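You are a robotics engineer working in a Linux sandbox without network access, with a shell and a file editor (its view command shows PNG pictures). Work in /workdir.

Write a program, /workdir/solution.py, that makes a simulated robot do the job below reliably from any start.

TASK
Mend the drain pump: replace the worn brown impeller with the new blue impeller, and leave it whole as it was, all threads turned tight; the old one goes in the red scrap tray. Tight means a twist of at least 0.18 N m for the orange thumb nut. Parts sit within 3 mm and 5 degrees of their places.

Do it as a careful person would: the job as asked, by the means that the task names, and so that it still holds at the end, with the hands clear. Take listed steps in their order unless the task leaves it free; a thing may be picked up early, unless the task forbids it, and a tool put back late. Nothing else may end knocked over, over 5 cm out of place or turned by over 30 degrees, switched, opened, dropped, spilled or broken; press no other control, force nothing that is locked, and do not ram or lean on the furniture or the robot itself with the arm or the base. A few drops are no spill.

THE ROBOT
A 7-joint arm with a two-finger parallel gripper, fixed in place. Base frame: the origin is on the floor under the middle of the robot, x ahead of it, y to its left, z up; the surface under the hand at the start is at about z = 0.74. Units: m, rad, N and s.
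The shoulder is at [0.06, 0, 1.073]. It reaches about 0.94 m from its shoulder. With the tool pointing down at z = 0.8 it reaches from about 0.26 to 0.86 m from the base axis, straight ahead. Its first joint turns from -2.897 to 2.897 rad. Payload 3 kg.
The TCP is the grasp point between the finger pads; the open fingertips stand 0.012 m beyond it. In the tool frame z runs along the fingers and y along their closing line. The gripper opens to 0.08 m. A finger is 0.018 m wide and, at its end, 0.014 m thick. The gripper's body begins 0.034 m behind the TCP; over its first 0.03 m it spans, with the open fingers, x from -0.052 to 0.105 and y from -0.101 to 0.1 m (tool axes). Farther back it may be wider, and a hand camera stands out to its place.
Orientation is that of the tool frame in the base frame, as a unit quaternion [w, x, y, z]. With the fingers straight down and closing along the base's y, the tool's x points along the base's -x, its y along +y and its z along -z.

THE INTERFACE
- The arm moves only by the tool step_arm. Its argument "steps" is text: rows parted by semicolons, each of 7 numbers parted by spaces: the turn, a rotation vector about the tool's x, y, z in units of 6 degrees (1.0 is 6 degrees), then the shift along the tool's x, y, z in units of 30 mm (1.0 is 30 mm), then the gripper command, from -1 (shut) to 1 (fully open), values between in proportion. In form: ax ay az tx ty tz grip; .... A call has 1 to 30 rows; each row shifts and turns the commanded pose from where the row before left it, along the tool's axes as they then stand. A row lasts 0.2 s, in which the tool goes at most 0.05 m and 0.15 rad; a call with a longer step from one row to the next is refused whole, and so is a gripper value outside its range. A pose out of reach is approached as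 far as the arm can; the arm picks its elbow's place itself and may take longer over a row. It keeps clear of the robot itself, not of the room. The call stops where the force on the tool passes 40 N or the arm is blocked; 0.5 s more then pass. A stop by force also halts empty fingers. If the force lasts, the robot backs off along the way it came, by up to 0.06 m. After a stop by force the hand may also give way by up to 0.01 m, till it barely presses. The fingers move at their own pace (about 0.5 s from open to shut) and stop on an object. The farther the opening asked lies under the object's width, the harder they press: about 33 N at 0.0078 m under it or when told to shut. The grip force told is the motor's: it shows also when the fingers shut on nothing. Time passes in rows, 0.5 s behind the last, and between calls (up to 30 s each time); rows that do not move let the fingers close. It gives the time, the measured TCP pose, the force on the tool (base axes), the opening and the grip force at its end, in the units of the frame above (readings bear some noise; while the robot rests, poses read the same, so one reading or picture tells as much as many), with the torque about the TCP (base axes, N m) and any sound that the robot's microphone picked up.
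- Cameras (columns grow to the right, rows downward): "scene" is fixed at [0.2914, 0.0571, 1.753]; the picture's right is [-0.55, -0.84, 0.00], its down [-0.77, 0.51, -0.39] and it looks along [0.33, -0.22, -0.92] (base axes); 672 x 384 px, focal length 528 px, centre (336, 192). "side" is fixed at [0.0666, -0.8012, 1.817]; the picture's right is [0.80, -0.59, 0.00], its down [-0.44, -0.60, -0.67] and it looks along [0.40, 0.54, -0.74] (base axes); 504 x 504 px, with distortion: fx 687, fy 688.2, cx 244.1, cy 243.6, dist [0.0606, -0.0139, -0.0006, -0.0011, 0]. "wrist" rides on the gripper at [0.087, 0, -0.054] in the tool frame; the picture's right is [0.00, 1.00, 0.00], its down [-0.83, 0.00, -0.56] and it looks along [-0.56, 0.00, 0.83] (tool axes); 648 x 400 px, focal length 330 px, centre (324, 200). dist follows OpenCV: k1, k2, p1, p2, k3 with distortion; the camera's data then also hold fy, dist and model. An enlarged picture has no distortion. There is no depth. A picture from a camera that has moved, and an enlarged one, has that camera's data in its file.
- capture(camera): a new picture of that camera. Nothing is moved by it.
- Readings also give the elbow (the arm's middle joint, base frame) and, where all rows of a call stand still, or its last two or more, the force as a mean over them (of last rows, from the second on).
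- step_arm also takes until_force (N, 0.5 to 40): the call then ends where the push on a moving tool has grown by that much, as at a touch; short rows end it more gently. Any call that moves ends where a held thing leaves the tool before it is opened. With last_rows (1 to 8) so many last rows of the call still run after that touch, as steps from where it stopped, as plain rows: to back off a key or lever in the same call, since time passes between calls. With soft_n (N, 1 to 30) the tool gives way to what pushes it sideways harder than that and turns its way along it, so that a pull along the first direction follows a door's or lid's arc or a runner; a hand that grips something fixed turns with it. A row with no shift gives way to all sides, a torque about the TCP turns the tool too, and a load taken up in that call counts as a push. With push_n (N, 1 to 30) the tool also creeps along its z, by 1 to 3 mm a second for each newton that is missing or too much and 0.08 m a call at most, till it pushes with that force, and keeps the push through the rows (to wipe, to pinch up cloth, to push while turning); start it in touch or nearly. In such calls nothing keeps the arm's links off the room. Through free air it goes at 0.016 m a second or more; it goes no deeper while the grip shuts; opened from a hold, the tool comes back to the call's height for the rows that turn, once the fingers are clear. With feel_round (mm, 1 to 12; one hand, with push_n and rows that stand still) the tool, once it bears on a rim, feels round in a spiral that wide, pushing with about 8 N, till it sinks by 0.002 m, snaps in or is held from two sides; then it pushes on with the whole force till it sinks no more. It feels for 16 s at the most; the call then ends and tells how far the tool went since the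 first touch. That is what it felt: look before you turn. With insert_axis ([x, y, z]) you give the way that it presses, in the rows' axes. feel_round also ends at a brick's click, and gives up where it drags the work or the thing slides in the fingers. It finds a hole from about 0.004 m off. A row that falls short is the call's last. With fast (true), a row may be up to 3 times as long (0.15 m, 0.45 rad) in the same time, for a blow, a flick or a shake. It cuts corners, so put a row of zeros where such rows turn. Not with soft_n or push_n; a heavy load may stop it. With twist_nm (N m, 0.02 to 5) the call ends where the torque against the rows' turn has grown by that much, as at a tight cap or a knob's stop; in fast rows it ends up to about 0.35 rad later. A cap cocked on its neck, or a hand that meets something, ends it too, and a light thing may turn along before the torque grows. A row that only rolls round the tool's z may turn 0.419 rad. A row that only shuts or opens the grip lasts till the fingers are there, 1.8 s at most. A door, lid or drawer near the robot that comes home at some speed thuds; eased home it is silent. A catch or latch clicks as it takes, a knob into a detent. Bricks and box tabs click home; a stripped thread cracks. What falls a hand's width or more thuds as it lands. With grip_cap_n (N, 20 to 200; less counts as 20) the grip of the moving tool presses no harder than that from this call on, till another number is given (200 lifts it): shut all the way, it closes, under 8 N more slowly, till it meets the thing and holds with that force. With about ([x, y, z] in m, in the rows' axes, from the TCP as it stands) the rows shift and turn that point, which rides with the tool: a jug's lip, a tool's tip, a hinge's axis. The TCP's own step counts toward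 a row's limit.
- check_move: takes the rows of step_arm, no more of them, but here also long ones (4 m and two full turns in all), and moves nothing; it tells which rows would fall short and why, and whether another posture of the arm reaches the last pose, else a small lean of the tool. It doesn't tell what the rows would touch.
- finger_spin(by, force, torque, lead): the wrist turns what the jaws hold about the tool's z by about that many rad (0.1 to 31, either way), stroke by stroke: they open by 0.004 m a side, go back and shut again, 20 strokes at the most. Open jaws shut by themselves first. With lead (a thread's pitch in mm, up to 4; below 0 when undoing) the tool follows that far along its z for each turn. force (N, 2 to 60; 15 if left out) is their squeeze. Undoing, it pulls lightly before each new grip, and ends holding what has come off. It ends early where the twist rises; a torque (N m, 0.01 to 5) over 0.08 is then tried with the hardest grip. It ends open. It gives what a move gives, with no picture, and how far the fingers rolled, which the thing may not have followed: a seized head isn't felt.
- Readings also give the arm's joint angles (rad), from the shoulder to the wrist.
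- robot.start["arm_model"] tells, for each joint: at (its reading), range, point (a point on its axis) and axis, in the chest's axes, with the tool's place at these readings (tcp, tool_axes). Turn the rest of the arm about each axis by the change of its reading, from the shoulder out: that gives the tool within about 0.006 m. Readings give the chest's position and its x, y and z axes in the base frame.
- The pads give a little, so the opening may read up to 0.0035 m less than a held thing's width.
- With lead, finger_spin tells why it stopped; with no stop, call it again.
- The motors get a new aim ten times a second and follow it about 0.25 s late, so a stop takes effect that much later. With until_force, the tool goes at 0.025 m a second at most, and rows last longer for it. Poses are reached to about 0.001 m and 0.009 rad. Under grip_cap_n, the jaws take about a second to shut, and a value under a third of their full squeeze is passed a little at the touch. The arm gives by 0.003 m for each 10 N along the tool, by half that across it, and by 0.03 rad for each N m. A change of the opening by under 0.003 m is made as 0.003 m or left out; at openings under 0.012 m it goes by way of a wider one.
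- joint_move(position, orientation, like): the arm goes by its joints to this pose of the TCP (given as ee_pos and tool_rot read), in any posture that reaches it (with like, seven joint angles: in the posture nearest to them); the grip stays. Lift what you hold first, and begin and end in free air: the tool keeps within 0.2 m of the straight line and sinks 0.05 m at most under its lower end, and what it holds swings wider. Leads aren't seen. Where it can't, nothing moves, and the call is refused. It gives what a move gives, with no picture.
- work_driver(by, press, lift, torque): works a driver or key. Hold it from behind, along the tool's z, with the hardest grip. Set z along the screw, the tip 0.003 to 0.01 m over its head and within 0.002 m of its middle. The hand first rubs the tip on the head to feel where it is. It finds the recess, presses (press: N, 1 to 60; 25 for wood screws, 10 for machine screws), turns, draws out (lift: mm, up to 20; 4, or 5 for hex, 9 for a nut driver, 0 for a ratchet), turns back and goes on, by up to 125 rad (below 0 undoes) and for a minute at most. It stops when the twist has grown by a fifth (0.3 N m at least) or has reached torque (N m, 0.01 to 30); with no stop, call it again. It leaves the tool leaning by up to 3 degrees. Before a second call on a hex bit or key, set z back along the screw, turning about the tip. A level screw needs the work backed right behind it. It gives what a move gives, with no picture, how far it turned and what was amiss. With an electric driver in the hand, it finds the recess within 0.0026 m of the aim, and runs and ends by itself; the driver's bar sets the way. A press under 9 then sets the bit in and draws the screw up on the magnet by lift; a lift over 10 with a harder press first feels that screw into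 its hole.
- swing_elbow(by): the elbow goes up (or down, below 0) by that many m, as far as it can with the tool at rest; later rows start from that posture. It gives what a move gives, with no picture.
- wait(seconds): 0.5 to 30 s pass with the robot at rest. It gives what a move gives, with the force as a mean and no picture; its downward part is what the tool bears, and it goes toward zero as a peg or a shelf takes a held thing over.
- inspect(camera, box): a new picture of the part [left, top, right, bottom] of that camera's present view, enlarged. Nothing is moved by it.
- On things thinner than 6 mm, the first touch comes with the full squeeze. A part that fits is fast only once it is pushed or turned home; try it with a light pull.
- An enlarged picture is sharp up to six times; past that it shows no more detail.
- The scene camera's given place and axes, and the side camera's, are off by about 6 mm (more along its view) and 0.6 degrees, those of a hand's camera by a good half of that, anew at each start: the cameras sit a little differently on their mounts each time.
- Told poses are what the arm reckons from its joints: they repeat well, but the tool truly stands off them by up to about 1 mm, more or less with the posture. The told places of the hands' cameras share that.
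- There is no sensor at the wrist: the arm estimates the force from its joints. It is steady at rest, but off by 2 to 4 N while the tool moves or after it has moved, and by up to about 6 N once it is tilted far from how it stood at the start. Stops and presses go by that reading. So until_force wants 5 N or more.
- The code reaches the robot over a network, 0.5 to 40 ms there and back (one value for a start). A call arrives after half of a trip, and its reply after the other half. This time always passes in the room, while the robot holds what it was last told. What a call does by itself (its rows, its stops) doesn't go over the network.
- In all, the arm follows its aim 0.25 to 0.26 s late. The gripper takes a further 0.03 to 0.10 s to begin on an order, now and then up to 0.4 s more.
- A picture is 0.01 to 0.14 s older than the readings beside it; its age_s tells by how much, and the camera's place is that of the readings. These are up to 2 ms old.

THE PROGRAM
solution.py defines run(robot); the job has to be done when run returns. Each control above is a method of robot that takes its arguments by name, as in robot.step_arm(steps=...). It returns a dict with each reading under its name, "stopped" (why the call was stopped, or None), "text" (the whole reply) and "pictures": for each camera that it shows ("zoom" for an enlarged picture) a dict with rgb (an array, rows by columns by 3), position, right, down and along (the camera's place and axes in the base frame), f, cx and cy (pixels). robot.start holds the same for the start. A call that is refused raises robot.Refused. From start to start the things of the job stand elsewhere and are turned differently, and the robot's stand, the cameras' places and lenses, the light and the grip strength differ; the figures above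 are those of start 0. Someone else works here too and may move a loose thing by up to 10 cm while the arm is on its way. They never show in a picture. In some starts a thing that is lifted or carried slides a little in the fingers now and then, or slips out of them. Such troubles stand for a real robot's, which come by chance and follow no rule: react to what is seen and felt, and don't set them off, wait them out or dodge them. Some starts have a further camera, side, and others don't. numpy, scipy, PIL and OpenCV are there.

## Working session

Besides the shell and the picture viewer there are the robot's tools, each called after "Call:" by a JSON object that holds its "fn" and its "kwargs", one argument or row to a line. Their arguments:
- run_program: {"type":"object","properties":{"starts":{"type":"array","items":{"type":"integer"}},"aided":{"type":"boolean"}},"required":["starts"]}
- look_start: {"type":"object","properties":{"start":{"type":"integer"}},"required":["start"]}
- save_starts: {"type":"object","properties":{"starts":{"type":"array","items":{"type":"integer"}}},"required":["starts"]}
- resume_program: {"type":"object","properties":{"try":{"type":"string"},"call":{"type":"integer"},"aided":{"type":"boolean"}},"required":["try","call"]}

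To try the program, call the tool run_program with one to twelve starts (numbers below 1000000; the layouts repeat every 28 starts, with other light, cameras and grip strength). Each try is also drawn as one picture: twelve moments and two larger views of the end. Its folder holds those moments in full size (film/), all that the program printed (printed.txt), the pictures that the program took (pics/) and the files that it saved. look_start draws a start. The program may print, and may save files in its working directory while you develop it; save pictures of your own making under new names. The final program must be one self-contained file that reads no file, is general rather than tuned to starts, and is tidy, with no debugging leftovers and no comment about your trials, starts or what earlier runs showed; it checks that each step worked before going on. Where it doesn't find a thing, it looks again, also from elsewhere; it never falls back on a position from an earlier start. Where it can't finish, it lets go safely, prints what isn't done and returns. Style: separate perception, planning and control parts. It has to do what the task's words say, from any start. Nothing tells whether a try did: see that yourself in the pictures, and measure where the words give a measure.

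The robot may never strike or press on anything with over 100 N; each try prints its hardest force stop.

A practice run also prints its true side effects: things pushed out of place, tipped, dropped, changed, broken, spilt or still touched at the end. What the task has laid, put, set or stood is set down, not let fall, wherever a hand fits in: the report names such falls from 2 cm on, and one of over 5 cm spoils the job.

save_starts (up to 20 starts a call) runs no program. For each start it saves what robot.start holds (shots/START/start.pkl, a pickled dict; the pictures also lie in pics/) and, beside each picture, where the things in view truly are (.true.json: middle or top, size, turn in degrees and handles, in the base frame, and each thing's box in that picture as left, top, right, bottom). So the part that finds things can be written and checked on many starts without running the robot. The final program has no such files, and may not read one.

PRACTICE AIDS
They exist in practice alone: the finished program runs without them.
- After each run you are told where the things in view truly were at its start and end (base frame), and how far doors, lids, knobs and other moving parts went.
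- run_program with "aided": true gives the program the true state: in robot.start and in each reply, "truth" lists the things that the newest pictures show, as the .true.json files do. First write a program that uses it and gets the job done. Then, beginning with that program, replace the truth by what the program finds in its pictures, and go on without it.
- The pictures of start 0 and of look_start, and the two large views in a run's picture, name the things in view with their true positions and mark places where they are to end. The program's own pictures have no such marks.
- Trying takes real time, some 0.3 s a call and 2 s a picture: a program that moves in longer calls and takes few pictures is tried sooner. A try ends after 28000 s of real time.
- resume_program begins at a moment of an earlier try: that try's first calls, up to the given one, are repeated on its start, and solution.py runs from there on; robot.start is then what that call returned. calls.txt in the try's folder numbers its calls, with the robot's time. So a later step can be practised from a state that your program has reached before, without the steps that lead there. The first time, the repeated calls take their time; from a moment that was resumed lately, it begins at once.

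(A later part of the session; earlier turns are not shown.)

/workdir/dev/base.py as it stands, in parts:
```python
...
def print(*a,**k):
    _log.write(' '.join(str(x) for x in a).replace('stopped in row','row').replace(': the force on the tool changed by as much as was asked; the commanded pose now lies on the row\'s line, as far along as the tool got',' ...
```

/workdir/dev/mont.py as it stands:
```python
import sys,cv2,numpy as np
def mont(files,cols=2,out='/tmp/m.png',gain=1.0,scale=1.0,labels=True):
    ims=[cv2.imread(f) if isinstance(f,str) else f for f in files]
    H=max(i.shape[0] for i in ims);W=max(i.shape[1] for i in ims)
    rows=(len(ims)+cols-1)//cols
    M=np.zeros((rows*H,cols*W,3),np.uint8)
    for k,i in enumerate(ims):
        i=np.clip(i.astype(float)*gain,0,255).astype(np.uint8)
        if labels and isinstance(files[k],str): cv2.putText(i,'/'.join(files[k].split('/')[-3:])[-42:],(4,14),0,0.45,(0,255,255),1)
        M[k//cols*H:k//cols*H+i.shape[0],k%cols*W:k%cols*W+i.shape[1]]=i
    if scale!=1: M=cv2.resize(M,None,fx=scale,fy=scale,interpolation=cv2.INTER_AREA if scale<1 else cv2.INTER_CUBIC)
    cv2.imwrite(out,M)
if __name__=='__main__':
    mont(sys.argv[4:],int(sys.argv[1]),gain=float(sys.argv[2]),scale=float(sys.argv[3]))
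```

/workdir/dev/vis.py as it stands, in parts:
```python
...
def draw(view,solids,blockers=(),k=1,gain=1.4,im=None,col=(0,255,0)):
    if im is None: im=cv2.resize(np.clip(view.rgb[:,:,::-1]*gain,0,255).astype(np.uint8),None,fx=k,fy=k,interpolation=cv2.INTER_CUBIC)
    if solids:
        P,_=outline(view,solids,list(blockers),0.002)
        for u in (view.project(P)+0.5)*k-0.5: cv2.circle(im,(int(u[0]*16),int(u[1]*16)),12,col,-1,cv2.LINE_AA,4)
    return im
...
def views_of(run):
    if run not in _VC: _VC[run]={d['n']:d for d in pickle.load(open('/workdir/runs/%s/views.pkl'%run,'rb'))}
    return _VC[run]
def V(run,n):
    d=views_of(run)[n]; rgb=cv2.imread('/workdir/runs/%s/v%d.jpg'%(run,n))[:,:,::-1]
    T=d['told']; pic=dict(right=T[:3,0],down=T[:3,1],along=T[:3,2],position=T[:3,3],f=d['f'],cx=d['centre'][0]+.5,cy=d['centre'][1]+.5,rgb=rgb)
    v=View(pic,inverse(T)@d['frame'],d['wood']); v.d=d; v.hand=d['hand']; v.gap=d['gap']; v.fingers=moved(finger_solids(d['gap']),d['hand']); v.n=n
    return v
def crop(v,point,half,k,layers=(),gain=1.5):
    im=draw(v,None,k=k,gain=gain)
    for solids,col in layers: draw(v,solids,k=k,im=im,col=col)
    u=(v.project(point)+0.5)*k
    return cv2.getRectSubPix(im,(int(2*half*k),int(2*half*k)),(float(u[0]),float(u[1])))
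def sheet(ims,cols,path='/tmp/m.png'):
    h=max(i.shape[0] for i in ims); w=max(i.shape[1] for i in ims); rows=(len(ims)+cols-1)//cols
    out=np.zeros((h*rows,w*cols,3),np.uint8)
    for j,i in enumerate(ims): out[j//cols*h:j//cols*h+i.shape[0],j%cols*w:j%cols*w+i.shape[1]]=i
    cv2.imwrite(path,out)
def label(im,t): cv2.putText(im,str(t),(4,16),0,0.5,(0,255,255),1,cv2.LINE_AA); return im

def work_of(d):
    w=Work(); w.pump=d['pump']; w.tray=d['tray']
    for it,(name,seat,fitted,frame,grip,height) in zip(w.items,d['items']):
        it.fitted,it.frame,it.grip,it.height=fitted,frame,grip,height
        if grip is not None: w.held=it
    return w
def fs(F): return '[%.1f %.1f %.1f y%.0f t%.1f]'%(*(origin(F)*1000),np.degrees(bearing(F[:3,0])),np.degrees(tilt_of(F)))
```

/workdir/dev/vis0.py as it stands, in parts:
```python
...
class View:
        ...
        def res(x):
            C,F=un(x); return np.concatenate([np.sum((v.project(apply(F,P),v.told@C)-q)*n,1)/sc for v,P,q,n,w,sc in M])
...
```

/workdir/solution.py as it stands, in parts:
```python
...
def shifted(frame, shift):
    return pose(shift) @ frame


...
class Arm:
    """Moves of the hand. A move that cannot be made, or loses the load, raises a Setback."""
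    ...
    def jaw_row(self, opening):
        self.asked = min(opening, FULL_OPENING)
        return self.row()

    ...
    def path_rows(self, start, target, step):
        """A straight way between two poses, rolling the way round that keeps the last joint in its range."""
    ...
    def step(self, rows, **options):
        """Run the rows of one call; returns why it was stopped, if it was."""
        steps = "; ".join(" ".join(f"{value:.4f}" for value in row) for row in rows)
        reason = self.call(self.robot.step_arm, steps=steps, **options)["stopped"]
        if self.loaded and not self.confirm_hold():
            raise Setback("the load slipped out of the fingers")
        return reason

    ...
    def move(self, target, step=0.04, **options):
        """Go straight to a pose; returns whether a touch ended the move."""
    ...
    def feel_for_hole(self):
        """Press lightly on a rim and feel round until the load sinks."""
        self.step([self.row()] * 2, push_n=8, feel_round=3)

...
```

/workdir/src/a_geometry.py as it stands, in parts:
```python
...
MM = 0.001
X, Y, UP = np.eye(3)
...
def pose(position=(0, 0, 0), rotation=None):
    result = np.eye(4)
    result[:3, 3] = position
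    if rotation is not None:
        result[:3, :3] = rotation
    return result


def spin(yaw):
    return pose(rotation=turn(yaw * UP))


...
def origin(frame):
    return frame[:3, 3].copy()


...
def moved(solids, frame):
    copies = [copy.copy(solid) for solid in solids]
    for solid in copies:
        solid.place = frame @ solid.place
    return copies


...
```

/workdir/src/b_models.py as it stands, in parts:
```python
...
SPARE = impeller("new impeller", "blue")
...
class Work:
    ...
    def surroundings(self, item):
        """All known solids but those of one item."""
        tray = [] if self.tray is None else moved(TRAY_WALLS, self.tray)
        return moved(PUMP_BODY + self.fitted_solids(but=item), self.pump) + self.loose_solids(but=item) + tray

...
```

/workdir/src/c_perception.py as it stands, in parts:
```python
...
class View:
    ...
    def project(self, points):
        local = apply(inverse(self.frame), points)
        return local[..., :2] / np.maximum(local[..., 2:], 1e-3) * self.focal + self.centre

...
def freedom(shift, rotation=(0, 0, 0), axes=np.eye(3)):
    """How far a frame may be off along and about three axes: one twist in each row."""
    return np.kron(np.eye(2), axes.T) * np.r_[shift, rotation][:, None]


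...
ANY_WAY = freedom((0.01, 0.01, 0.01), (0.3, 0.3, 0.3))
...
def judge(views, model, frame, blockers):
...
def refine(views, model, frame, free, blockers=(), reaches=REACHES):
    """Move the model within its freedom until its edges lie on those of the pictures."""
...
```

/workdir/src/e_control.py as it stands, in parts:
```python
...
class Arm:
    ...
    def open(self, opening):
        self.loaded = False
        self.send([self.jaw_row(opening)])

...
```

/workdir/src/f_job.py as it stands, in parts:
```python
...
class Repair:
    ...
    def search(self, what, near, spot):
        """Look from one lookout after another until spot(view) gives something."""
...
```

```bash
cd /workdir && sed -n 1,3p runs/017_start8/calls.txt | cut -c1-200; sed -n '434p' runs/017_start8/calls.txt | cut -c1-400; ls runs/017_start8 | head -20; ls runs/017_start8/*.jpg | awk -F'v' '{print $NF+0}' | sort -n | awk '$1>410 && $1<460' | tr '\n' ' '; cat dev/vis.py | sed -n 1,80p
```

```text
1 0.0 s capture
2 3.4 s step_arm
3 5.9 s step_arm
434 699.3 s step_arm
bench.png
calls.txt
film
film.png
log.txt
pics
printed.txt
solution.py
v10.jpg
v107.jpg
v116.jpg
v119.jpg
v125.jpg
v129.jpg
v134.jpg
v14.jpg
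v17.jpg
v176.jpg
v192.jpg
v199.jpg
411 420 423 425 441 445 450 454 459 import pickle,json,glob,sys,time
sys.path.insert(0,'/workdir/dev')
for _f in sorted(glob.glob('/workdir/src/[a-f]_*.py')): exec(compile(open(_f).read(),_f,'exec'))
from mont import mont
np.set_printoptions(precision=2,suppress=True,linewidth=200)
def load(f,C=np.eye(4),wood=USUAL_WOOD):
    p=pickle.load(open('/workdir/runs/'+f+'.pkl','rb')); v=View(p,C,wood); v.pic=p
    if 'rot' in p:
        q=p['rot']; v.hand=pose(p['ee'],Rotation.from_quat([*q[1:],q[0]]).as_matrix()); v.fingers=moved(finger_solids(p['gap']),v.hand)
    return v
def tru(v,name): return sorted([t for t in v.pic['truth'] if name in t['name'] and 'centre' in t],key=lambda t:np.linalg.norm(np.array(t['centre'])-v.pic['ee']))
def draw(view,solids,blockers=(),k=1,gain=1.4,im=None,col=(0,255,0)):
    if im is None: im=cv2.resize(np.clip(view.rgb[:,:,::-1]*gain,0,255).astype(np.uint8),None,fx=k,fy=k,interpolation=cv2.INTER_CUBIC)
    if solids:
        P,_=outline(view,solids,list(blockers),0.002)
        for u in (view.project(P)+0.5)*k-0.5: cv2.circle(im,(int(u[0]*16),int(u[1]*16)),12,col,-1,cv2.LINE_AA,4)
    return im
def items0(): return [new_item(RING),new_item(COVER)]+[new_item(NUT,a) for a in STUD_ANGLES]
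def model_of(items): return PUMP_BODY+[s for i in items for s in i.solids(i.seat)]

_VC={}
def views_of(run):
    if run not in _VC: _VC[run]={d['n']:d for d in pickle.load(open('/workdir/runs/%s/views.pkl'%run,'rb'))}
    return _VC[run]
def V(run,n):
    d=views_of(run)[n]; rgb=cv2.imread('/workdir/runs/%s/v%d.jpg'%(run,n))[:,:,::-1]
    T=d['told']; pic=dict(right=T[:3,0],down=T[:3,1],along=T[:3,2],position=T[:3,3],f=d['f'],cx=d['centre'][0]+.5,cy=d['centre'][1]+.5,rgb=rgb)
    v=View(pic,inverse(T)@d['frame'],d['wood']); v.d=d; v.hand=d['hand']; v.gap=d['gap']; v.fingers=moved(finger_solids(d['gap']),d['hand']); v.n=n
    return v
def crop(v,point,half,k,layers=(),gain=1.5):
    im=draw(v,None,k=k,gain=gain)
    for solids,col in layers: draw(v,solids,k=k,im=im,col=col)
    u=(v.project(point)+0.5)*k
    return cv2.getRectSubPix(im,(int(2*half*k),int(2*half*k)),(float(u[0]),float(u[1])))
def sheet(ims,cols,path='/tmp/m.png'):
    h=max(i.shape[0] for i in ims); w=max(i.shape[1] for i in ims); rows=(len(ims)+cols-1)//cols
    out=np.zeros((h*rows,w*cols,3),np.uint8)
    for j,i in enumerate(ims): out[j//cols*h:j//cols*h+i.shape[0],j%cols*w:j%cols*w+i.shape[1]]=i
    cv2.imwrite(path,out)
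def label(im,t): cv2.putText(im,str(t),(4,16),0,0.5,(0,255,255),1,cv2.LINE_AA); return im

def work_of(d):
    w=Work(); w.pump=d['pump']; w.tray=d['tray']
    for it,(name,seat,fitted,frame,grip,height) in zip(w.items,d['items']):
        it.fitted,it.frame,it.grip,it.height=fitted,frame,grip,height
        if grip is not None: w.held=it
    return w
def fs(F): return '[%.1f %.1f %.1f y%.0f t%.1f]'%(*(origin(F)*1000),np.degrees(bearing(F[:3,0])),np.degrees(tilt_of(F)))
```

```bash
cd /workdir && grep FEEL runs/017_start8/log.txt | cut -c480-700; python3 - <<'E'
exec(open('/workdir/dev/vis.py').read())
r='017_start8'
ims=[]
for n in (423,425,441,450):
    v=V(r,n); ims.append(label(draw(v,None,k=1 if v.size[0]<700 else 648/v.size[0]),n))
sheet(ims,2)
E
grep -h -A2 "FEEL" runs/017_start{13,18,23,25,6,9}/log.txt | grep -v "^--" | cut -c1-135 | grep -v FEEL | head -0; for s in 13 18 23 25 6 9; do grep -h -B2 -A1 "FEEL" runs/017_start$s/log.txt | grep " arm " | cut -c1-135| sed 's/ q7.*//' ; done
```

```text
the tool's z of: [3.316, -2.967] / the tool went since the first touch: [-0
 927.1 c600     arm 8 {'until_force': 5} [0.2805, 0.5855, 0.8378] F [-0.4, 0.5, 1.4] Mz -0.05 gap 0.0566 42.7
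 932.3 c601     arm 2 {'push_n': 8, 'feel_round': 3} [0.2812, 0.5858, 0.8338] F [0.3, 1.7, 2.1] Mz -0.11 gap 0.0566 42.6
 933.3 c602     arm 1  [0.2812, 0.5857, 0.8338] F [0.0, 0.3, 1.8] Mz -0.12 gap 0.0696 0.1
1135.5 c743     arm 5 {'until_force': 5} [0.2331, 0.5736, 0.8586] F [0.2, 1.2, 0.4] Mz -0.06 gap 0.0233 42.8
1141.6 c744     arm 2 {'push_n': 8, 'feel_round': 3} [0.2318, 0.5723, 0.8556] F [-0.1, -0.2, 1.1] Mz -0.04 gap 0.0233 43.0
1142.6 c745     arm 1  [0.2318, 0.5723, 0.8556] F [-0.4, -0.4, 0.6] Mz -0.02 gap 0.0334 0.1
 792.8 c531     arm 5 {'until_force': 5} [0.6904, -0.0262, 0.8589] F [-1.8, -0.1, 0.7] Mz 0.29 gap 0.025 41.7
 800.6 c532     arm 2 {'push_n': 8, 'feel_round': 3} [0.6899, -0.0237, 0.856] F [-0.4, -0.5, 1.0] Mz 0.27 gap 0.025 41.7
 801.8 c533     arm 1  [0.6899, -0.0237, 0.8559] F [-1.1, -0.5, 0.8] Mz 0.27 gap 0.033 0.0
1055.8 c678     arm 5 {'until_force': 5} [0.5662, -0.1064, 0.859] F [1.3, 2.0, 2.3] Mz 0.3 gap 0.0251 43.2
1064.0 c679     arm 2 {'push_n': 8, 'feel_round': 3} [0.5667, -0.1037, 0.8558] F [0.5, 1.5, 1.4] Mz 0.12 gap 0.0251 42.8
1064.9 c680     arm 1  [0.5667, -0.1037, 0.8558] F [0.8, 1.6, 1.0] Mz 0.11 gap 0.0329 0.0
 870.6 c554     arm 5 {'until_force': 5} [0.6525, 0.0466, 0.8588] F [0.2, -2.1, 1.2] Mz -0.02 gap 0.0244 34.3
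 877.3 c555     arm 2 {'push_n': 8, 'feel_round': 3} [0.6516, 0.0448, 0.8556] F [-0.2, -0.3, 2.1] Mz -0.04 gap 0.0244 34.0
 878.3 c556     arm 1  [0.6516, 0.0448, 0.8556] F [-0.4, -0.1, 2.4] Mz -0.06 gap 0.0333 0.1
1017.6 c638     arm 6 {'until_force': 5} [0.6139, -0.0346, 0.8583] F [2.4, -0.8, 1.8] Mz 0.1 gap 0.0252 34.6
1024.1 c639     arm 2 {'push_n': 8, 'feel_round': 3} [0.6147, -0.0363, 0.8553] F [1.3, 0.2, 1.9] Mz 0.02 gap 0.0248 34.1
1025.1 c640     arm 1  [0.6147, -0.0363, 0.8552] F [0.6, 0.1, 1.6] Mz 0.01 gap 0.0329 0.2
 733.9 c468     arm 8 {'until_force': 5} [0.5107, -0.2232, 0.8427] F [2.4, 0.6, 1.5] Mz 0.11 gap 0.0552 36.7
 743.1 c469     arm 2 {'push_n': 8, 'feel_round': 3} [0.509, -0.2243, 0.8381] F [2.4, 0.5, 0.7] Mz 0.19 gap 0.0552 36.7
 744.0 c470     arm 1  [0.509, -0.2243, 0.8381] F [2.1, -0.2, 0.8] Mz 0.18 gap 0.0702 0.0
 954.1 c613     arm 6 {'until_force': 5} [0.4828, -0.1802, 0.8581] F [2.5, -0.5, 0.5] Mz 0.14 gap 0.0243 36.9
 968.0 c614     arm 2 {'push_n': 8, 'feel_round': 3} [0.4817, -0.1805, 0.8566] F [3.6, -2.2, 1.5] Mz 0.11 gap 0.0234 36.5
 968.9 c615     arm 1  [0.4816, -0.1805, 0.8565] F [3.6, -1.5, 0.6] Mz 0.08 gap 0.0333 0.1
1115.7 c700     arm 5 {'until_force': 5} [0.4856, -0.2688, 0.858] F [1.6, -0.7, 2.1] Mz 0.2 gap 0.0249 36.9
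1126.0 c701     arm 2 {'push_n': 8, 'feel_round': 3} [0.4814, -0.2686, 0.8551] F [4.9, -1.8, 0.1] Mz 0.13 gap 0.0246 36.8
1127.3 c702     arm 1  [0.4815, -0.2686, 0.8551] F [3.2, -1.4, 0.3] Mz 0.1 gap 0.0324 0.0
 697.8 c461     arm 13 {'until_force': 5} [0.1861, 0.602, 0.8656] F [-0.3, -1.2, 0.2] Mz 0.08 gap 0.0274 40.8
 715.5 c462     arm 2 {'push_n': 8, 'feel_round': 3} [0.1838, 0.6001, 0.8526] F [12.4, 1.1, 8.3] Mz 0.08 gap 0.0274 40.9
 716.8 c463     arm 1  [0.1839, 0.6, 0.8524] F [1.1, 0.3, 0.4] Mz 0.01 gap 0.0446 0.0
```

View /tmp/m.png

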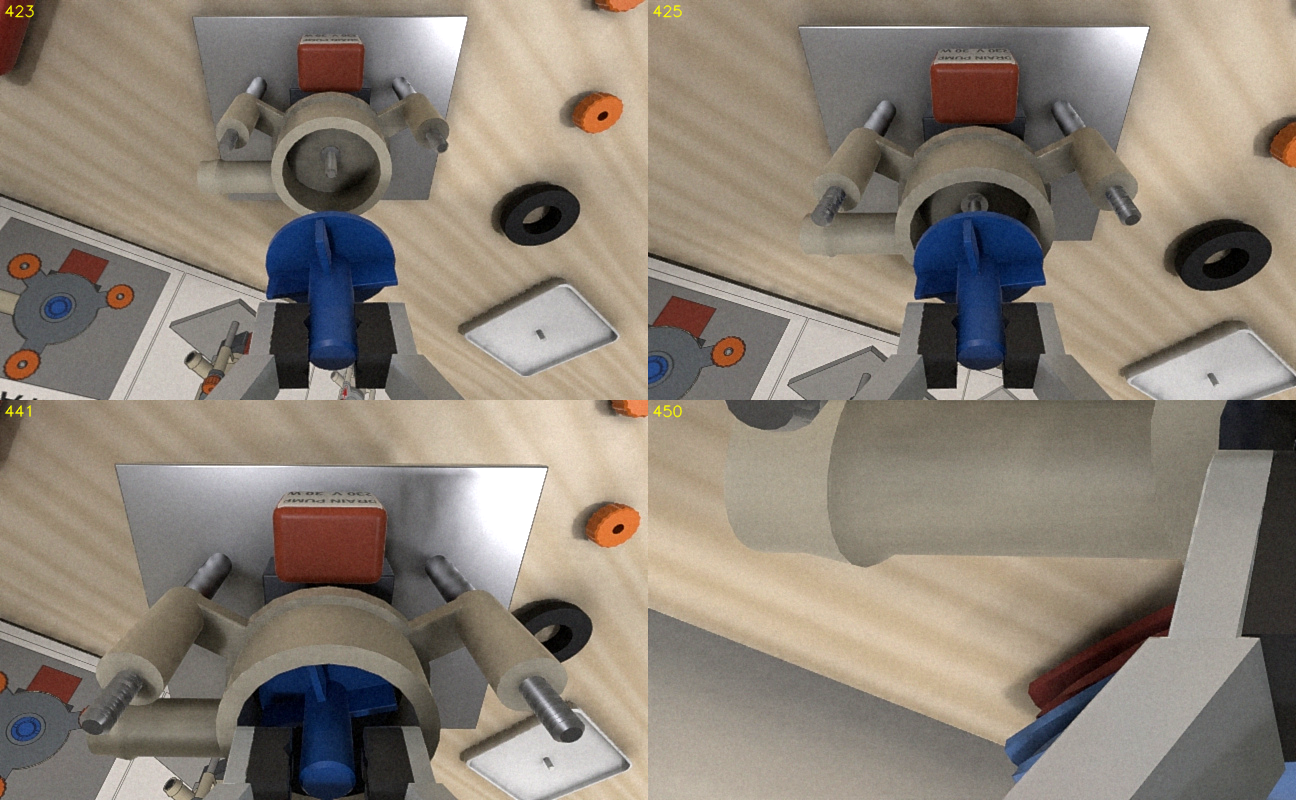

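```bash
cd /workdir && for d in runs/017_start*; do echo $d $(grep CAL $d/log.txt | sed 's/.*spare//') $(grep "LOAD new" $d/log.txt | head -2 | sed 's/.*True//; s/\[(.*//'); done; for s in 13 2 6 8; do echo == $s; grep -B7 -m1 "SETBACK in lift" runs/017_start$s/log.txt | grep -v "  look" | cut -c1-190 | sed 's/ q7 [-0-9.]* el [-0-9.]*//'; done
```

```text
runs/017_start0 [634.6 213.9 740.0 y21.7 t0.0] [ 5.09 -0.31 -2.87] tilt [-0.2 -0.2] [ 5.18 -0.23 -2.96] tilt [-0.2 0. ]
runs/017_start1 [-23.7 643.3 740.0 y27.8 t0.0] [ 0.01 -0.17 -1.74] tilt [-0. -0.1] [ 1.75 -0.17 -4.38] tilt [-0.6 0. ]
runs/017_start13 [-22.7 611.8 740.0 y20.4 t0.0] [ 2.06 0.24 -3.71] tilt [-0.3 0.6] [ 2.09 0.4 -3.92] tilt [-0.3 0.9]
runs/017_start14 [-141.1 741.9 744.0 y-12.9 t0.0] [-0.29 -0.05 0.65] tilt [-0.2 0.4] [-0.31 0.25 1.1 ] tilt [-0.3 0.4]
runs/017_start18 [638.4 162.5 740.0 y-6.6 t0.0] [ 2.09 -0.07 -3.77] tilt [-0.1 -0.4] [ 2.03 -0.13 -3.75] tilt [-0.2 -0.6]
runs/017_start2 [633.3 237.9 744.0 y0.2 t0.0] [-0.47 0.23 -0.79] tilt [-0.3 0.5] [-0.52 0.3 -0.64] tilt [-0.4 0.5]
runs/017_start21 [566.1 129.8 740.0 y12.6 t0.0] [-0. 0.23 -0.47] tilt [0.2 0.3] [ 2.34 0.43 -3.77] tilt [-0.5 0.2]
runs/017_start23 [632.7 96.0 740.0 y-49.8 t0.0] [ 3.36 0.43 -4.3 ] tilt [0.7 0.1] [ 3.39 0.39 -4.26] tilt [0.6 0. ]
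runs/017_start25 [638.5 168.5 744.0 y-25.7 t0.0] [-0.12 0.11 0.4 ] tilt [0.2 0.2] [-0.13 0.22 0.23] tilt [0.2 0.2]
runs/017_start6 [590.8 20.9 744.0 y-24.4 t0.0] [ 0.54 -0.22 -0.57] tilt [-0.2 0.2] [ 0.52 -0.36 -0.78] tilt [-0.2 0.1]
runs/017_start8 [-101.0 762.9 740.0 y26.4 t0.0] [ 0.47 0.3 -1.03] tilt [-0. 0.] [ 0.61 0.33 -1.26] tilt [0.1 0.1]
runs/017_start9 [-92.9 690.1 744.0 y-13.4 t0.0] [-0.08 0.39 0.05] tilt [0.1 0.4] [-0.1 0.39 -0.05] tilt [0.1 0.5]
== 13
 552.6 c321    BETWEEN seal ring True [0.19 0.91 0.02] e0.92 c1.00
 553.8 c322     arm 3  [0.281, 0.5876, 0.8319] F [0.4, -1.1, 1.6] Mz -0.01 gap 0.0703 0.0 
 553.8 c322 > lift seal ring
 555.0 c323     arm 1 {'grip_cap_n': 200} [0.281, 0.5876, 0.8319] F [0.4, -1.2, 1.5] Mz -0.02 gap 0.0571 40.8 
 556.5 c324     arm 5 {'until_force': 7} [0.2813, 0.587, 0.8398] F [0.1, 0.3, -1.7] Mz -0.01 gap 0.0571 41.1 
 557.9 c325     arm 3  [0.2814, 0.5878, 0.8596] F [-0.2, 0.9, -1.2] Mz -0.21 gap 0.0475 0.0 STOP stopped in row 3: the held thing left the tool; the commanded pose is 
 559.0 c326     arm wait {'seconds': 0.5} [0.2814, 0.5879, 0.8598] F [-0.4, 0.6, -0.7] Mz -0.24 gap 0.0475 0.0 
 559.0 c326 !! SETBACK in lift the load slipped out of the fingers [([0.281, 0.587, 0.819], -13.0, 0)]
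== 2
 561.5 c319    BETWEEN seal ring True [ 0.79 -0.61  0.02] e0.97 c1.00
 562.7 c320     arm 3  [0.6175, 0.0162, 0.8319] F [0.8, 0.8, 1.7] Mz 0.05 gap 0.0706 0.0 
 562.7 c320 > lift seal ring
 563.6 c321     arm 1 {'grip_cap_n': 200} [0.6175, 0.0163, 0.8319] F [0.8, 0.9, 1.8] Mz 0.06 gap 0.0571 37.4 
 565.2 c322     arm 5 {'until_force': 7} [0.6175, 0.0166, 0.8398] F [0.5, 0.6, -0.7] Mz -0.12 gap 0.0571 37.1 
 566.5 c323     arm 3  [0.6173, 0.0163, 0.8597] F [0.1, -0.4, 0.0] Mz 0.04 gap 0.0473 0.0 STOP stopped in row 3: the held thing left the tool; the commanded pose is 
 567.5 c324     arm wait {'seconds': 0.5} [0.6172, 0.0163, 0.8596] F [0.3, -0.5, 0.1] Mz 0.05 gap 0.0473 0.1 
 567.5 c324 !! SETBACK in lift the load slipped out of the fingers [([0.616, 0.017, 0.819], -108.0, 0)]
== 6
 569.9 c325     arm 3  [0.5104, -0.2235, 0.8326] F [2.6, -1.8, 1.3] Mz -0.13 gap 0.0696 0.1 
 571.0 c326     arm 3  [0.5104, -0.2245, 0.8323] F [1.6, -0.6, 0.5] Mz -0.14 gap 0.0696 0.1 
 571.0 c326 > lift seal ring
 571.9 c327     arm 1 {'grip_cap_n': 200} [0.5105, -0.2243, 0.8323] F [2.5, 0.2, 1.1] Mz -0.09 gap 0.057 35.8 
 573.4 c328     arm 5 {'until_force': 7} [0.5105, -0.2245, 0.8399] F [1.7, 0.5, 0.5] Mz -0.08 gap 0.057 35.7 
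 574.8 c329     arm 3  [0.5102, -0.2244, 0.8603] F [1.1, 0.5, -0.2] Mz 0.06 gap 0.0468 0.0 STOP stopped in row 3: the held thing left the tool; the commanded pose is 
 575.8 c330     arm wait {'seconds': 0.5} [0.5102, -0.2244, 0.8604] F [2.1, -0.1, -0.1] Mz 0.07 gap 0.0468 0.0 
 575.8 c330 !! SETBACK in lift the load slipped out of the fingers [([0.509, -0.223, 0.819], -87.0, 0)]
== 8
 560.9 c322     arm 3  [0.229, 0.7052, 0.8323] F [-1.2, 2.6, 0.5] Mz 0.05 gap 0.0705 0.1 
 562.0 c323     arm 3  [0.228, 0.7048, 0.8324] F [-0.9, 2.2, -0.1] Mz -0.03 gap 0.0705 0.1 
 562.0 c323 > lift seal ring
 562.9 c324     arm 1 {'grip_cap_n': 200} [0.2281, 0.7048, 0.8324] F [0.1, 1.9, -0.4] Mz -0.06 gap 0.057 39.2 
 564.5 c325     arm 5 {'until_force': 7} [0.2282, 0.7046, 0.8406] F [1.6, 2.2, 0.0] Mz -0.07 gap 0.057 39.4 
 565.8 c326     arm 2  [0.2281, 0.7045, 0.8603] F [1.5, -0.3, 0.2] Mz -0.15 gap 0.0473 0.1 STOP stopped in row 2: the held thing left the tool; the commanded pose is 
 566.8 c327     arm wait {'seconds': 0.5} [0.2281, 0.7045, 0.8603] F [1.2, 0.5, -0.4] Mz -0.13 gap 0.0473 0.1 
 566.8 c327 !! SETBACK in lift the load slipped out of the fingers [([0.229, 0.705, 0.819], 41.0, 0)]
```

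```bash
cd /workdir && awk '{n=substr($2,2)+0} n>=447 && n<=540' runs/017_start13/log.txt | grep -v " arm \|  look" | cut -c1-160; awk '{n=substr($2,2)+0} (n>=448 && n<=451) || (n>=515 && n<=523)' runs/017_start13/log.txt | grep " arm " | cut -c1-200
```

```text
 700.3 c448    LOAD new impeller True [-0.19  0.11  0.15] tilt [-0.2  0.3] [([0.159, 0.393, 0.897], -151.0, 0)]
 702.4 c450 !! SETBACK in insert the load slipped out of the fingers [([0.185, 0.434, 0.757], -161.0, 0)]
 702.4 c450 > back_off new impeller
 703.1 c451 > fit new impeller
 703.1 c451 > locate new impeller
 703.1 c451 > examine new impeller
 719.2 c464     in_any_pose new impeller none 9.9s
 719.2 c464 EXAMINE new impeller False  [([0.185, 0.434, 0.757], -161.0, 0)]
 719.2 c464 > search_afield new impeller
 734.9 c467 > examine new impeller
 749.2 c479     in_any_pose new impeller none 8.5s
 749.2 c479 EXAMINE new impeller False  [([0.185, 0.434, 0.757], -161.0, 0)]
 779.3 c491 > examine new impeller
 795.0 c504     in_any_pose new impeller none 8.3s
 795.0 c504 EXAMINE new impeller False  [([0.185, 0.434, 0.757], -161.0, 0)]
 828.6 c522 !! SETBACK in search_afield the hand does not get to its place [([0.185, 0.434, 0.757], -161.0, 0)]
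 828.6 c522 > back_off 
 829.4 c523 > fit new impeller
 829.4 c523 > locate new impeller
 829.4 c523 > examine new impeller
 846.2 c537     in_any_pose new impeller [185.9 434.6 739.2 y20.0 t3.3] e0.58 c0.85 10.4s
 846.2 c537 EXAMINE new impeller True [185.9 434.6 740.0 y20.0 t0.0] [([0.185, 0.434, 0.757], -161.0, 0)]
 846.2 c537 > insert new impeller
 846.2 c537 > hold_straight new impeller
 846.2 c537 > reach_loose new impeller
 846.2 c537    PLAN 0.03 ('at', array([0.1859, 0.4346, 0.7755]), 'lean 0 wrist -0.3 cost 0') 0.1s
 701.4 c449     arm 6  [0.2118, 0.476, 0.9154] F [-0.4, -2.0, 0.3] Mz 0.11 gap 0.0 33.1 q7 -0.264 el -0.01 STOP stopped in row 3: the held thing left the tool; the commanded pose is  heard: thud
 702.4 c450     arm wait {'seconds': 0.5} [0.2119, 0.4761, 0.9154] F [0.0, 0.2, -1.3] Mz 0.1 gap 0.0 33.5 q7 -0.264 el -0.01 
 703.1 c451     arm 1  [0.2118, 0.4761, 0.9154] F [0.0, 0.2, -1.5] Mz 0.1 gap 0.0 33.1 q7 -0.264 el -0.01 
 818.5 c515     arm 8  [0.4522, 0.1486, 1.0803] F [0.9, 0.6, -0.9] Mz -0.01 gap 0.0 33.7 q7 -0.122 el 0.04 
 819.3 c516     arm 1  [0.4545, 0.1492, 1.0798] F [-0.6, -0.4, 0.3] Mz -0.01 gap 0.0 33.4 q7 -0.11 el 0.04 
 825.2 c518     arm 17  [-0.0926, 0.325, 1.0811] F [0.7, -0.9, 0.6] Mz 0.11 gap 0.0 33.5 q7 0.372 el -0.11  out of reach, approached as far as the arm can: row 15 (row 15: the arm would meet the robot
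 826.4 c519     arm 3  [-0.1121, 0.3308, 1.0806] F [1.5, -0.4, -0.2] Mz 0.18 gap 0.0 33.4 q7 0.445 el -0.14  out of reach, approached as far as the arm can: row 1 (row 1: the arm would meet the robot'
 827.1 c520     arm 2  [-0.1119, 0.3308, 1.0807] F [1.7, -0.4, -0.2] Mz 0.16 gap 0.0 33.9 q7 0.445 el -0.14  out of reach, approached as far as the arm can: row 1 (row 1: the arm would meet the robot'
 827.9 c521     arm 2  [-0.1119, 0.3308, 1.0807] F [1.7, -0.4, -0.2] Mz 0.16 gap 0.0 33.8 q7 0.445 el -0.14  out of reach, approached as far as the arm can: row 1 (row 1: the arm would meet the robot'
 828.6 c522     arm 2  [-0.1119, 0.3308, 1.0807] F [1.8, -0.4, -0.1] Mz 0.16 gap 0.0 33.1 q7 0.445 el -0.14  out of reach, approached as far as the arm can: row 1 (row 1: the arm would meet the robot'
 829.4 c523     arm 1  [-0.1119, 0.3308, 1.0807] F [1.7, -0.4, -0.1] Mz 0.15 gap 0.0 33.0 q7 0.445 el -0.14 
```

```bash
cd /workdir && grep -n "squeeze" old/src_v2/b_models.py | sed -n 2,4p; for d in runs/014_start* runs/016_start* runs/017_start*; do echo -n "$d "; python3 - $d <<'E'
import sys,re
L=open(sys.argv[1]+'/log.txt').read().split('\n'); out=[]
for i,l in enumerate(L):
    if re.search(r'> (lift|take) seal',l):
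        a=[x for x in L[i+1:i+14] if ' arm ' in x or 'LOAD' in x][:6]; s=[]
        for x in a:
            if 'LOAD' in x: s.append('z'+re.search(r'(\S+?) *\] tilt',x)[1]); break
            s.append('%.0f:%.0f/%.0f%s'%(1000*float(re.search(r', (\S+)\] F',x)[1]),1000*float(re.search(r'gap (\S+)',x)[1]),float(re.search(r'gap \S+ (\S+)',x)[1]),'!' if 'left the' in x else ''))
        if s and s[0].startswith('83'): out.append(' '.join(s))
print(' || '.join(out))
E
done
```

```text
54:                grip=0.0355, width=0.014, opening=0.026, squeeze=0.0)
63:            grip=0.0205, width=0.0576, opening=0.070, squeeze=0.048, give=0.016)
70:             grip=0.026, width=0.028, opening=0.045, squeeze=0.0)
runs/014_start0 833:57/33 841:57/33 861:48/7 915:48/7 z1.23
runs/014_start1 832:57/34 840:57/34 860:48/8 915:48/8 z-0.1
runs/014_start13 832:57/43 840:57/43 861:48/9! 915:48/8 z0.7
runs/014_start14 832:57/38 840:57/38 860:48/10 915:48/9 z0.3
runs/014_start18 832:57/41 841:57/40 860:49/6! 915:49/6 z0.52
runs/014_start19 832:57/41 841:57/42 861:49/7! 915:49/8 z0.3
runs/014_start23 832:57/43 840:57/43 860:48/7 915:48/7 z0.5
runs/014_start25 
runs/014_start3 832:57/40 840:57/40 860:44/14 915:44/14 z0.82
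runs/014_start6 832:57/36 840:57/36 860:49/6! 915:49/7 z1.03
runs/014_start8 832:57/42 840:57/41 860:43/9 915:44/13 z0.41
runs/014_start9 833:57/41 841:57/41 860:48/7 915:48/8 z0.92
runs/016_start19 832:57/40 840:57/40 860:49/6 914:49/6 z0.14
runs/016_start3 833:57/38 840:57/38 861:48/7 916:48/7 z0.84
runs/017_start0 832:57/33 840:57/33 860:49/7 915:49/7 z-0.01
runs/017_start1 832:57/34 840:57/34 860:49/7 915:49/6 z0.51
runs/017_start13 832:57/41 840:57/41 860:48/0! 860:48/0 860:48/0 914:48/0 || 833:57/41 841:57/41 861:48/7 916:48/7 z0.96
runs/017_start14 832:57/36 840:57/36 859:48/7 915:48/8 z0.77
runs/017_start18 832:57/39 841:57/39 860:48/7! 915:48/6 z0.93
runs/017_start2 832:57/37 840:57/37 860:47/0! 860:47/0 860:47/0 915:47/0 || 832:57/37 840:57/38 860:48/7 915:48/8 z0.07
runs/017_start21 832:57/41 840:57/41 860:49/8 915:49/8 z0.59
runs/017_start23 833:57/40 841:57/41 860:49/7 915:49/7 z0.61
runs/017_start25 833:57/34 840:57/34 860:49/7 915:48/6 z0.39
runs/017_start6 832:57/36 840:57/36 860:47/0! 860:47/0 860:47/0 915:47/0 || 832:57/37 840:57/37 860:49/6 916:49/7 z0.28
runs/017_start8 832:57/39 841:57/39 860:47/0! 860:47/0 860:47/0 915:47/0 || 832:57/40 840:57/40 860:46/9! 915:46/9 z0.37
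runs/017_start9 833:57/38 840:57/38 861:49/6 916:49/6 z1.05
```

```bash
cd /workdir && grep -h "in_any_pose" runs/01[67]_start*/log.txt | cut -c14-110; cat > /tmp/d.py <<'E'
exec(open('/workdir/dev/vis.py').read())
r='017_start13'; ns=sorted(views_of(r))
for last in (464,479):
    k=ns.index(last); vs=[V(r,n) for n in ns[k-3:k+1]]; w=work_of(vs[-1].d); it=w.spare
    F=pose([.1855,.4345,.74])@spin(np.radians(19))
    f=refine(vs,SPARE.solids,F,ANY_WAY,w.surroundings(it)); print(fs(f.frame),f.edges,f.colour,[round(judge([v],SPARE.solids,f.frame,[]).edges,2) for v in vs],[int(v.focal) for v in vs])
    if last==464: sheet([crop(v,origin(f.frame)+.015*UP,50,3,[]) for v in vs]+[crop(v,origin(f.frame)+.015*UP,50,3,[(moved(SPARE.solids,f.frame),(0,255,0))]) for v in vs],4)
E
python3 /tmp/d.py
```

```text
   in_any_pose seal ring [504.0 3.9 740.2 y-0.2 t0.9] e0.96 c0.61 6.6s
   in_any_pose seal ring [-8.6 540.2 740.9 y0.0 t0.5] e0.93 c0.46 5.7s
   in_any_pose new impeller [241.1 697.0 738.7 y48.4 t0.3] e0.83 c0.90 10.3s
   in_any_pose seal ring [281.4 586.9 811.9 y0.1 t0.5] e0.71 c0.47 7.2s
   in_any_pose new impeller none 9.9s
   in_any_pose new impeller none 8.5s
   in_any_pose new impeller none 8.3s
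   in_any_pose new impeller [185.9 434.6 739.2 y20.0 t3.3] e0.58 c0.85 10.4s
   in_any_pose thumb nut [92.4 568.1 739.6 y-0.3 t0.7] e0.81 c0.87 5.0s
   in_any_pose seal ring [616.2 17.3 811.5 y0.0 t0.6] e0.81 c0.54 6.8s
   in_any_pose seal ring [509.7 -223.1 810.3 y0.1 t0.7] e0.94 c0.80 7.0s
   in_any_pose seal ring [228.2 704.5 811.6 y0.0 t0.3] e0.89 c0.39 6.2s
   in_any_pose new impeller [-48.4 777.9 804.4 y26.4 t5.1] e0.80 c0.88 10.7s
[185.5 434.6 739.7 y21 t0.9] 0.569 0.8428158148505304 [0.51, 0.6, 0.65, 0.52] [545, 543, 543, 543]
[175.7 427.4 729.1 y19 t2.1] 0.8287037037037037 0.7941176470588235 [0.0, 0.0, 0.0, 0.83] [767, 814, 758, 329]
```

View /tmp/m.png

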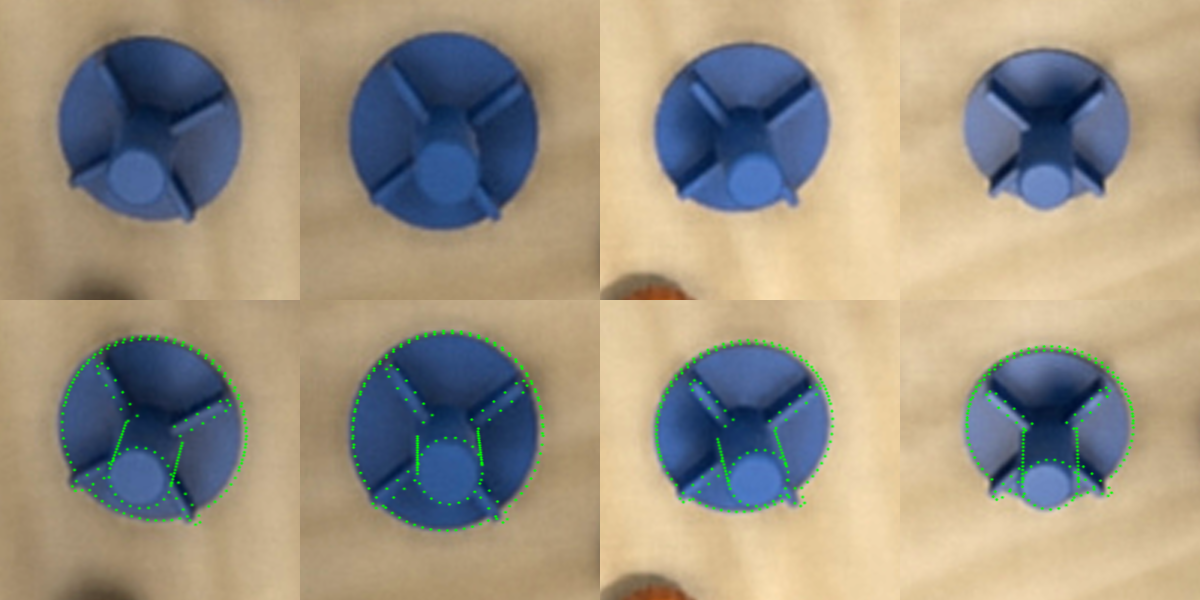

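```bash
cd /workdir && grep -h CAL runs/017_start*/log.txt | cut -c13-60; cat > /tmp/d.py <<'E'
exec(open('/workdir/dev/vis.py').read())
import re,os
for r in sorted(os.path.basename(p) for p in glob.glob('/workdir/runs/01[67]_start*')):
  for l in open('/workdir/runs/%s/log.txt'%r):
    m=re.search(r'c(\d+) EXAMINE (.*) True \[(\S+) (\S+) (\S+) y(\S+)',l)
    if not m: continue
    last=int(m[1]); ns=sorted(views_of(r)); k=ns.index(last); vs=[V(r,n) for n in ns[k-3:k+1]]; w=work_of(vs[-1].d); it=next(i for i in w.items if i.name==m[2])
    F=pose(np.array([float(m[i]) for i in (3,4,5)])*MM)@spin(np.radians(float(m[6]))); out=[];es=[]
    for v in vs:
        f=refine([v],it.part.solids,F,freedom((.003,.003,0),axes=v.frame[:3,:3]),w.surroundings(it)); out.append(v.project(origin(f.frame))-v.project(origin(F))); es.append(f.edges)
    print(r,m[2],'f%d'%vs[0].focal,np.mean(out,0),'sd',np.std(out,0),'e',np.mean(es).round(2),'joint',round(judge(vs,it.part.solids,F,w.surroundings(it)).edges,2))
E
python3 /tmp/d.py
```

```text
AL [ 1.29 -5.12 -2.77] [-0.14 -0.48  0.11] wood 
AL [-3.1   0.11 -0.99] [ 0.28  0.09 -0.39] wood 
AL [-0.73  1.45  3.3 ] [-0.07 -0.2   0.21] wood 
AL [ 0.46 -2.28 -5.52] [ 0.2   0.06 -0.19] wood 
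AL [ 0.46 -1.57  8.36] [ 0.44 -0.19 -0.36] wood 
AL [ 1.52 -2.09  6.66] [-0.07 -0.43 -0.11] wood 
AL [1.22 2.38 0.31] [ 0.09 -0.08 -0.17] wood [ 0
AL [ 2.24 -2.36  5.5 ] [-0.19 -0.01  0.04] wood 
AL [-0.71  2.75 -2.79] [ 0.15  0.07 -0.15] wood 
AL [1.   2.28 5.34] [0.41 0.18 0.03] wood [ 0.11
AL [-2.51 -2.64  2.22] [-0.5   0.12 -0.04] wood 
AL [-0.51 -3.38 -2.88] [-0.21 -0.15  0.11] wood 
016_start19 seal ring f547 [-0.28  0.14] sd [0.26 0.19] e 0.96 joint 0.96
016_start3 seal ring f547 [0.19 0.51] sd [0.19 0.27] e 0.96 joint 0.87
017_start1 new impeller f549 [ 0.37 -0.54] sd [0.33 0.38] e 0.85 joint 0.74
017_start13 seal ring f543 [-0.83  0.06] sd [0.25 0.16] e 0.87 joint 0.71
017_start13 new impeller f540 [-1.13  0.06] sd [0.63 0.4 ] e 0.86 joint 0.59
017_start14 thumb nut f554 [-0.14 -0.17] sd [0.26 0.31] e 0.82 joint 0.77
017_start2 seal ring f536 [-0.43 -0.01] sd [0.27 0.28] e 0.91 joint 0.81
017_start6 seal ring f540 [-0.29  0.01] sd [0.16 0.19] e 0.94 joint 0.92
017_start8 seal ring f543 [-0.04  0.02] sd [0.31 0.18] e 0.91 joint 0.88
017_start8 new impeller f556 [-0.17  0.65] sd [0.45 0.64] e 0.63 joint 0.6
```

```bash
cd /workdir && cat src/[a-e]_*.py > solution.py && cat >> solution.py <<'E'

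def run(robot):
    class R:
        start={**robot.start,'arm_model':{'range':[[0,0]]*6+[[-3.65,2.08]]}}; Refused=robot.Refused
        def __getattr__(s,n): return getattr(robot,n)
    arm=Arm(R()); arm.asked=0.07; H=arm.pose
    def ring():
        T=robot.capture(camera='wrist')['truth']
        return next((np.array(t['centre']),t['tilt']) for t in T if 'seal' in t['name'] and 'centre' in t)
    sets=dict(A=(.047,200,.01),B=(.052,200,.01),C=(.047,20,.01),D=(.040,200,.01),E=(.047,200,.002),F=(.047,200,.03),G=(.040,20,.01))
    rng=np.random.default_rng(0); res={k:[] for k in sets}; c0,_=ring(); off=origin(H)-c0
    for i in range(14):
        for k,(sq,cap,st) in sets.items():
            H2=shifted(H,np.r_[rng.normal(0,.0003,2),0])
            arm.move(H2,step=.01); arm.step([arm.jaw_row(sq)],grip_cap_n=cap); f0=arm.reading['grip_force']
            arm.step(arm.path_rows(arm.pose,shifted(H2,.006*UP),.003))
            why=arm.step(arm.path_rows(arm.pose,shifted(H2,.028*UP),st))
            c,t=ring(); dz=(arm.height-c[2]-off[2])*1000
            s='%.0f/%.0f/%.0f:%.0f%s'%(f0,arm.gap*1000,arm.reading['grip_force'],dz,'!' if why else '')
            if dz<8:
                arm.move(shifted(H2,(dz+1.5)*MM*UP),step=.004,until_force=6); s+='>%.0f'%(arm.gap*1000)
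                c,t=ring(); s+=':%.0f'%((arm.height-c[2]-off[2])*1000)
            arm.step([arm.jaw_row(.07)]); res[k].append(s)
            if i%2==0 or dz>=8:
                c,t=ring()
                if t>2 or c[2]>.822: print('ring astray',k,i,c,t); break
                if np.hypot(*(c-c0)[:2])>.0012: H=shifted(H,np.r_[(c-c0)[:2],0]); c0=c; print('moved',k,i,c)
        else: continue
        break
    for k in sets: print(k,sets[k],' '.join(res[k]))
E
```

```text
(no output)
```

Call:
{"fn": "resume_program", "kwargs": {
  "try": "017_start13",
  "call": 322,
  "aided": true
}}

```text
start 13: the program ran to its end; ended at 665 s after 127 calls; force stops 0; side effects: none; picture: runs/018_start13/film.png
truly, at the start (base frame, m): pump body middle [0.281, 0.587, 0.79], turned -13.0 degrees; blue impeller middle [-0.02, 0.61, 0.761], turned -160.0 degrees; seal ring middle [0.281, 0.587, 0.819], turned -13.0 degrees; pump cover middle [0.284, 0.6, 0.846], turned -13.0 degrees; orange thumb nut middle [0.293, 0.637, 0.84], turned -13.0 degrees; orange thumb nut middle [0.231, 0.572, 0.84], turned -13.0 degrees; orange thumb nut middle [0.319, 0.551, 0.84], turned -13.0 degrees; worn brown impeller middle [0.281, 0.587, 0.815], turned -13.0 degrees; scrap top [0.539, 0.652, 0.744], turned 34.0 degrees
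truly, at the end (base frame, m): pump body middle [0.281, 0.587, 0.79], turned -13.0 degrees; blue impeller middle [-0.02, 0.61, 0.761], turned -160.0 degrees; seal ring middle [0.28, 0.585, 0.823], turned -28.0 degrees; pump cover middle [0.442, 0.421, 0.759], turned -20.0 degrees; orange thumb nut middle [0.313, 0.409, 0.748], turned -1.0 degrees; orange thumb nut middle [0.142, 0.472, 0.748], turned -112.0 degrees; orange thumb nut middle [0.238, 0.412, 0.748], turned -166.0 degrees; worn brown impeller middle [0.281, 0.586, 0.815], turned -13.0 degrees; scrap top [0.539, 0.652, 0.744], turned 34.0 degrees; red scrap tray middle [0.539, 0.652, 0.754], turned 34.0 degrees; spares tray middle [-0.011, 0.639, 0.748], turned -1.0 degrees; pump leaflet middle [0.255, 0.936, 0.873], turned 4.0 degrees
ring astray A 2 [0.28  0.585 0.823] 7
A (0.047, 200, 0.01) 41/48/7:0>56:1 43/48/7:0>56:-0 38/48/6:-1>55:-1
B (0.052, 200, 0.01) 34/50/5:0!>57:1 33/50/5:-0!>57:1
C (0.047, 20, 0.01) 21/47/0:28! 17/48/8:1>57:1
D (0.04, 200, 0.01) 43/42/15:0>56:1 44/42/15:-0>55:1
E (0.047, 200, 0.002) 40/47/8:0!>57:1 43/48/7:-0>57:-0
F (0.047, 200, 0.03) 43/48/6:-0>56:1 43/48/7:0>56:1
G (0.04, 20, 0.01) 21/43/16:2>57:2 17/46/12:1>55:2
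```

```bash
cd /workdir && cat src/[a-e]_*.py > solution.py && cat >> solution.py <<'E'

def run(robot):
    class R:
        start={**robot.start,'arm_model':{'range':[[0,0]]*6+[[-3.65,2.08]]}}; Refused=robot.Refused
        def __getattr__(s,n): return getattr(robot,n)
    arm=Arm(R()); arm.asked=0.07; H=arm.pose
    def ring():
        T=robot.capture(camera='wrist')['truth']
        return next((np.array(t['centre']),t['tilt']) for t in T if 'seal' in t['name'] and 'centre' in t)
    sets=dict(A=(.047,200,.01),D=(.041,200,.01),H=(.034,200,.01),F=(.047,200,.03))
    rng=np.random.default_rng(1); res={k:[] for k in sets}; c0,_=ring(); off=origin(H)-c0; c=c0
    for i in range(20):
        for k,(sq,cap,st) in sets.items():
            H2=shifted(H,c-c0+np.r_[rng.normal(0,.0003,2),0])
            arm.move(H2,step=.01); arm.step([arm.jaw_row(sq)],grip_cap_n=cap)
            arm.step(arm.path_rows(arm.pose,shifted(H2,.008*UP),.003))
            why=arm.step(arm.path_rows(arm.pose,shifted(H2,.028*UP),st))
            c,t=ring(); dz=(arm.height-c[2]-off[2])*1000
            s='%.0f/%.0f:%.0f%s'%(arm.gap*1000,arm.reading['grip_force'],dz,'!' if why else '')
            if dz<8:
                goal=shifted(arm.pose,c0-c)
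                arm.move(shifted(goal,.009*UP),step=.01); arm.move(shifted(goal,-.001*UP),step=.002,until_force=6)
                if arm.height>goal[2,3]+.002: arm.feel_for_hole(); s+='f'
                s+='>%.0f'%(arm.gap*1000)
            arm.step([arm.jaw_row(.07)]); c,t=ring()
            if c[2]>.821: s+='*'
            res[k].append(s)
            if np.hypot(*(c-c0)[:2])>.008: print('gone',c); break
        else: continue
        break
    for k in sets: print(k,sets[k],' '.join(res[k]))
E
```

```text
(no output)
```

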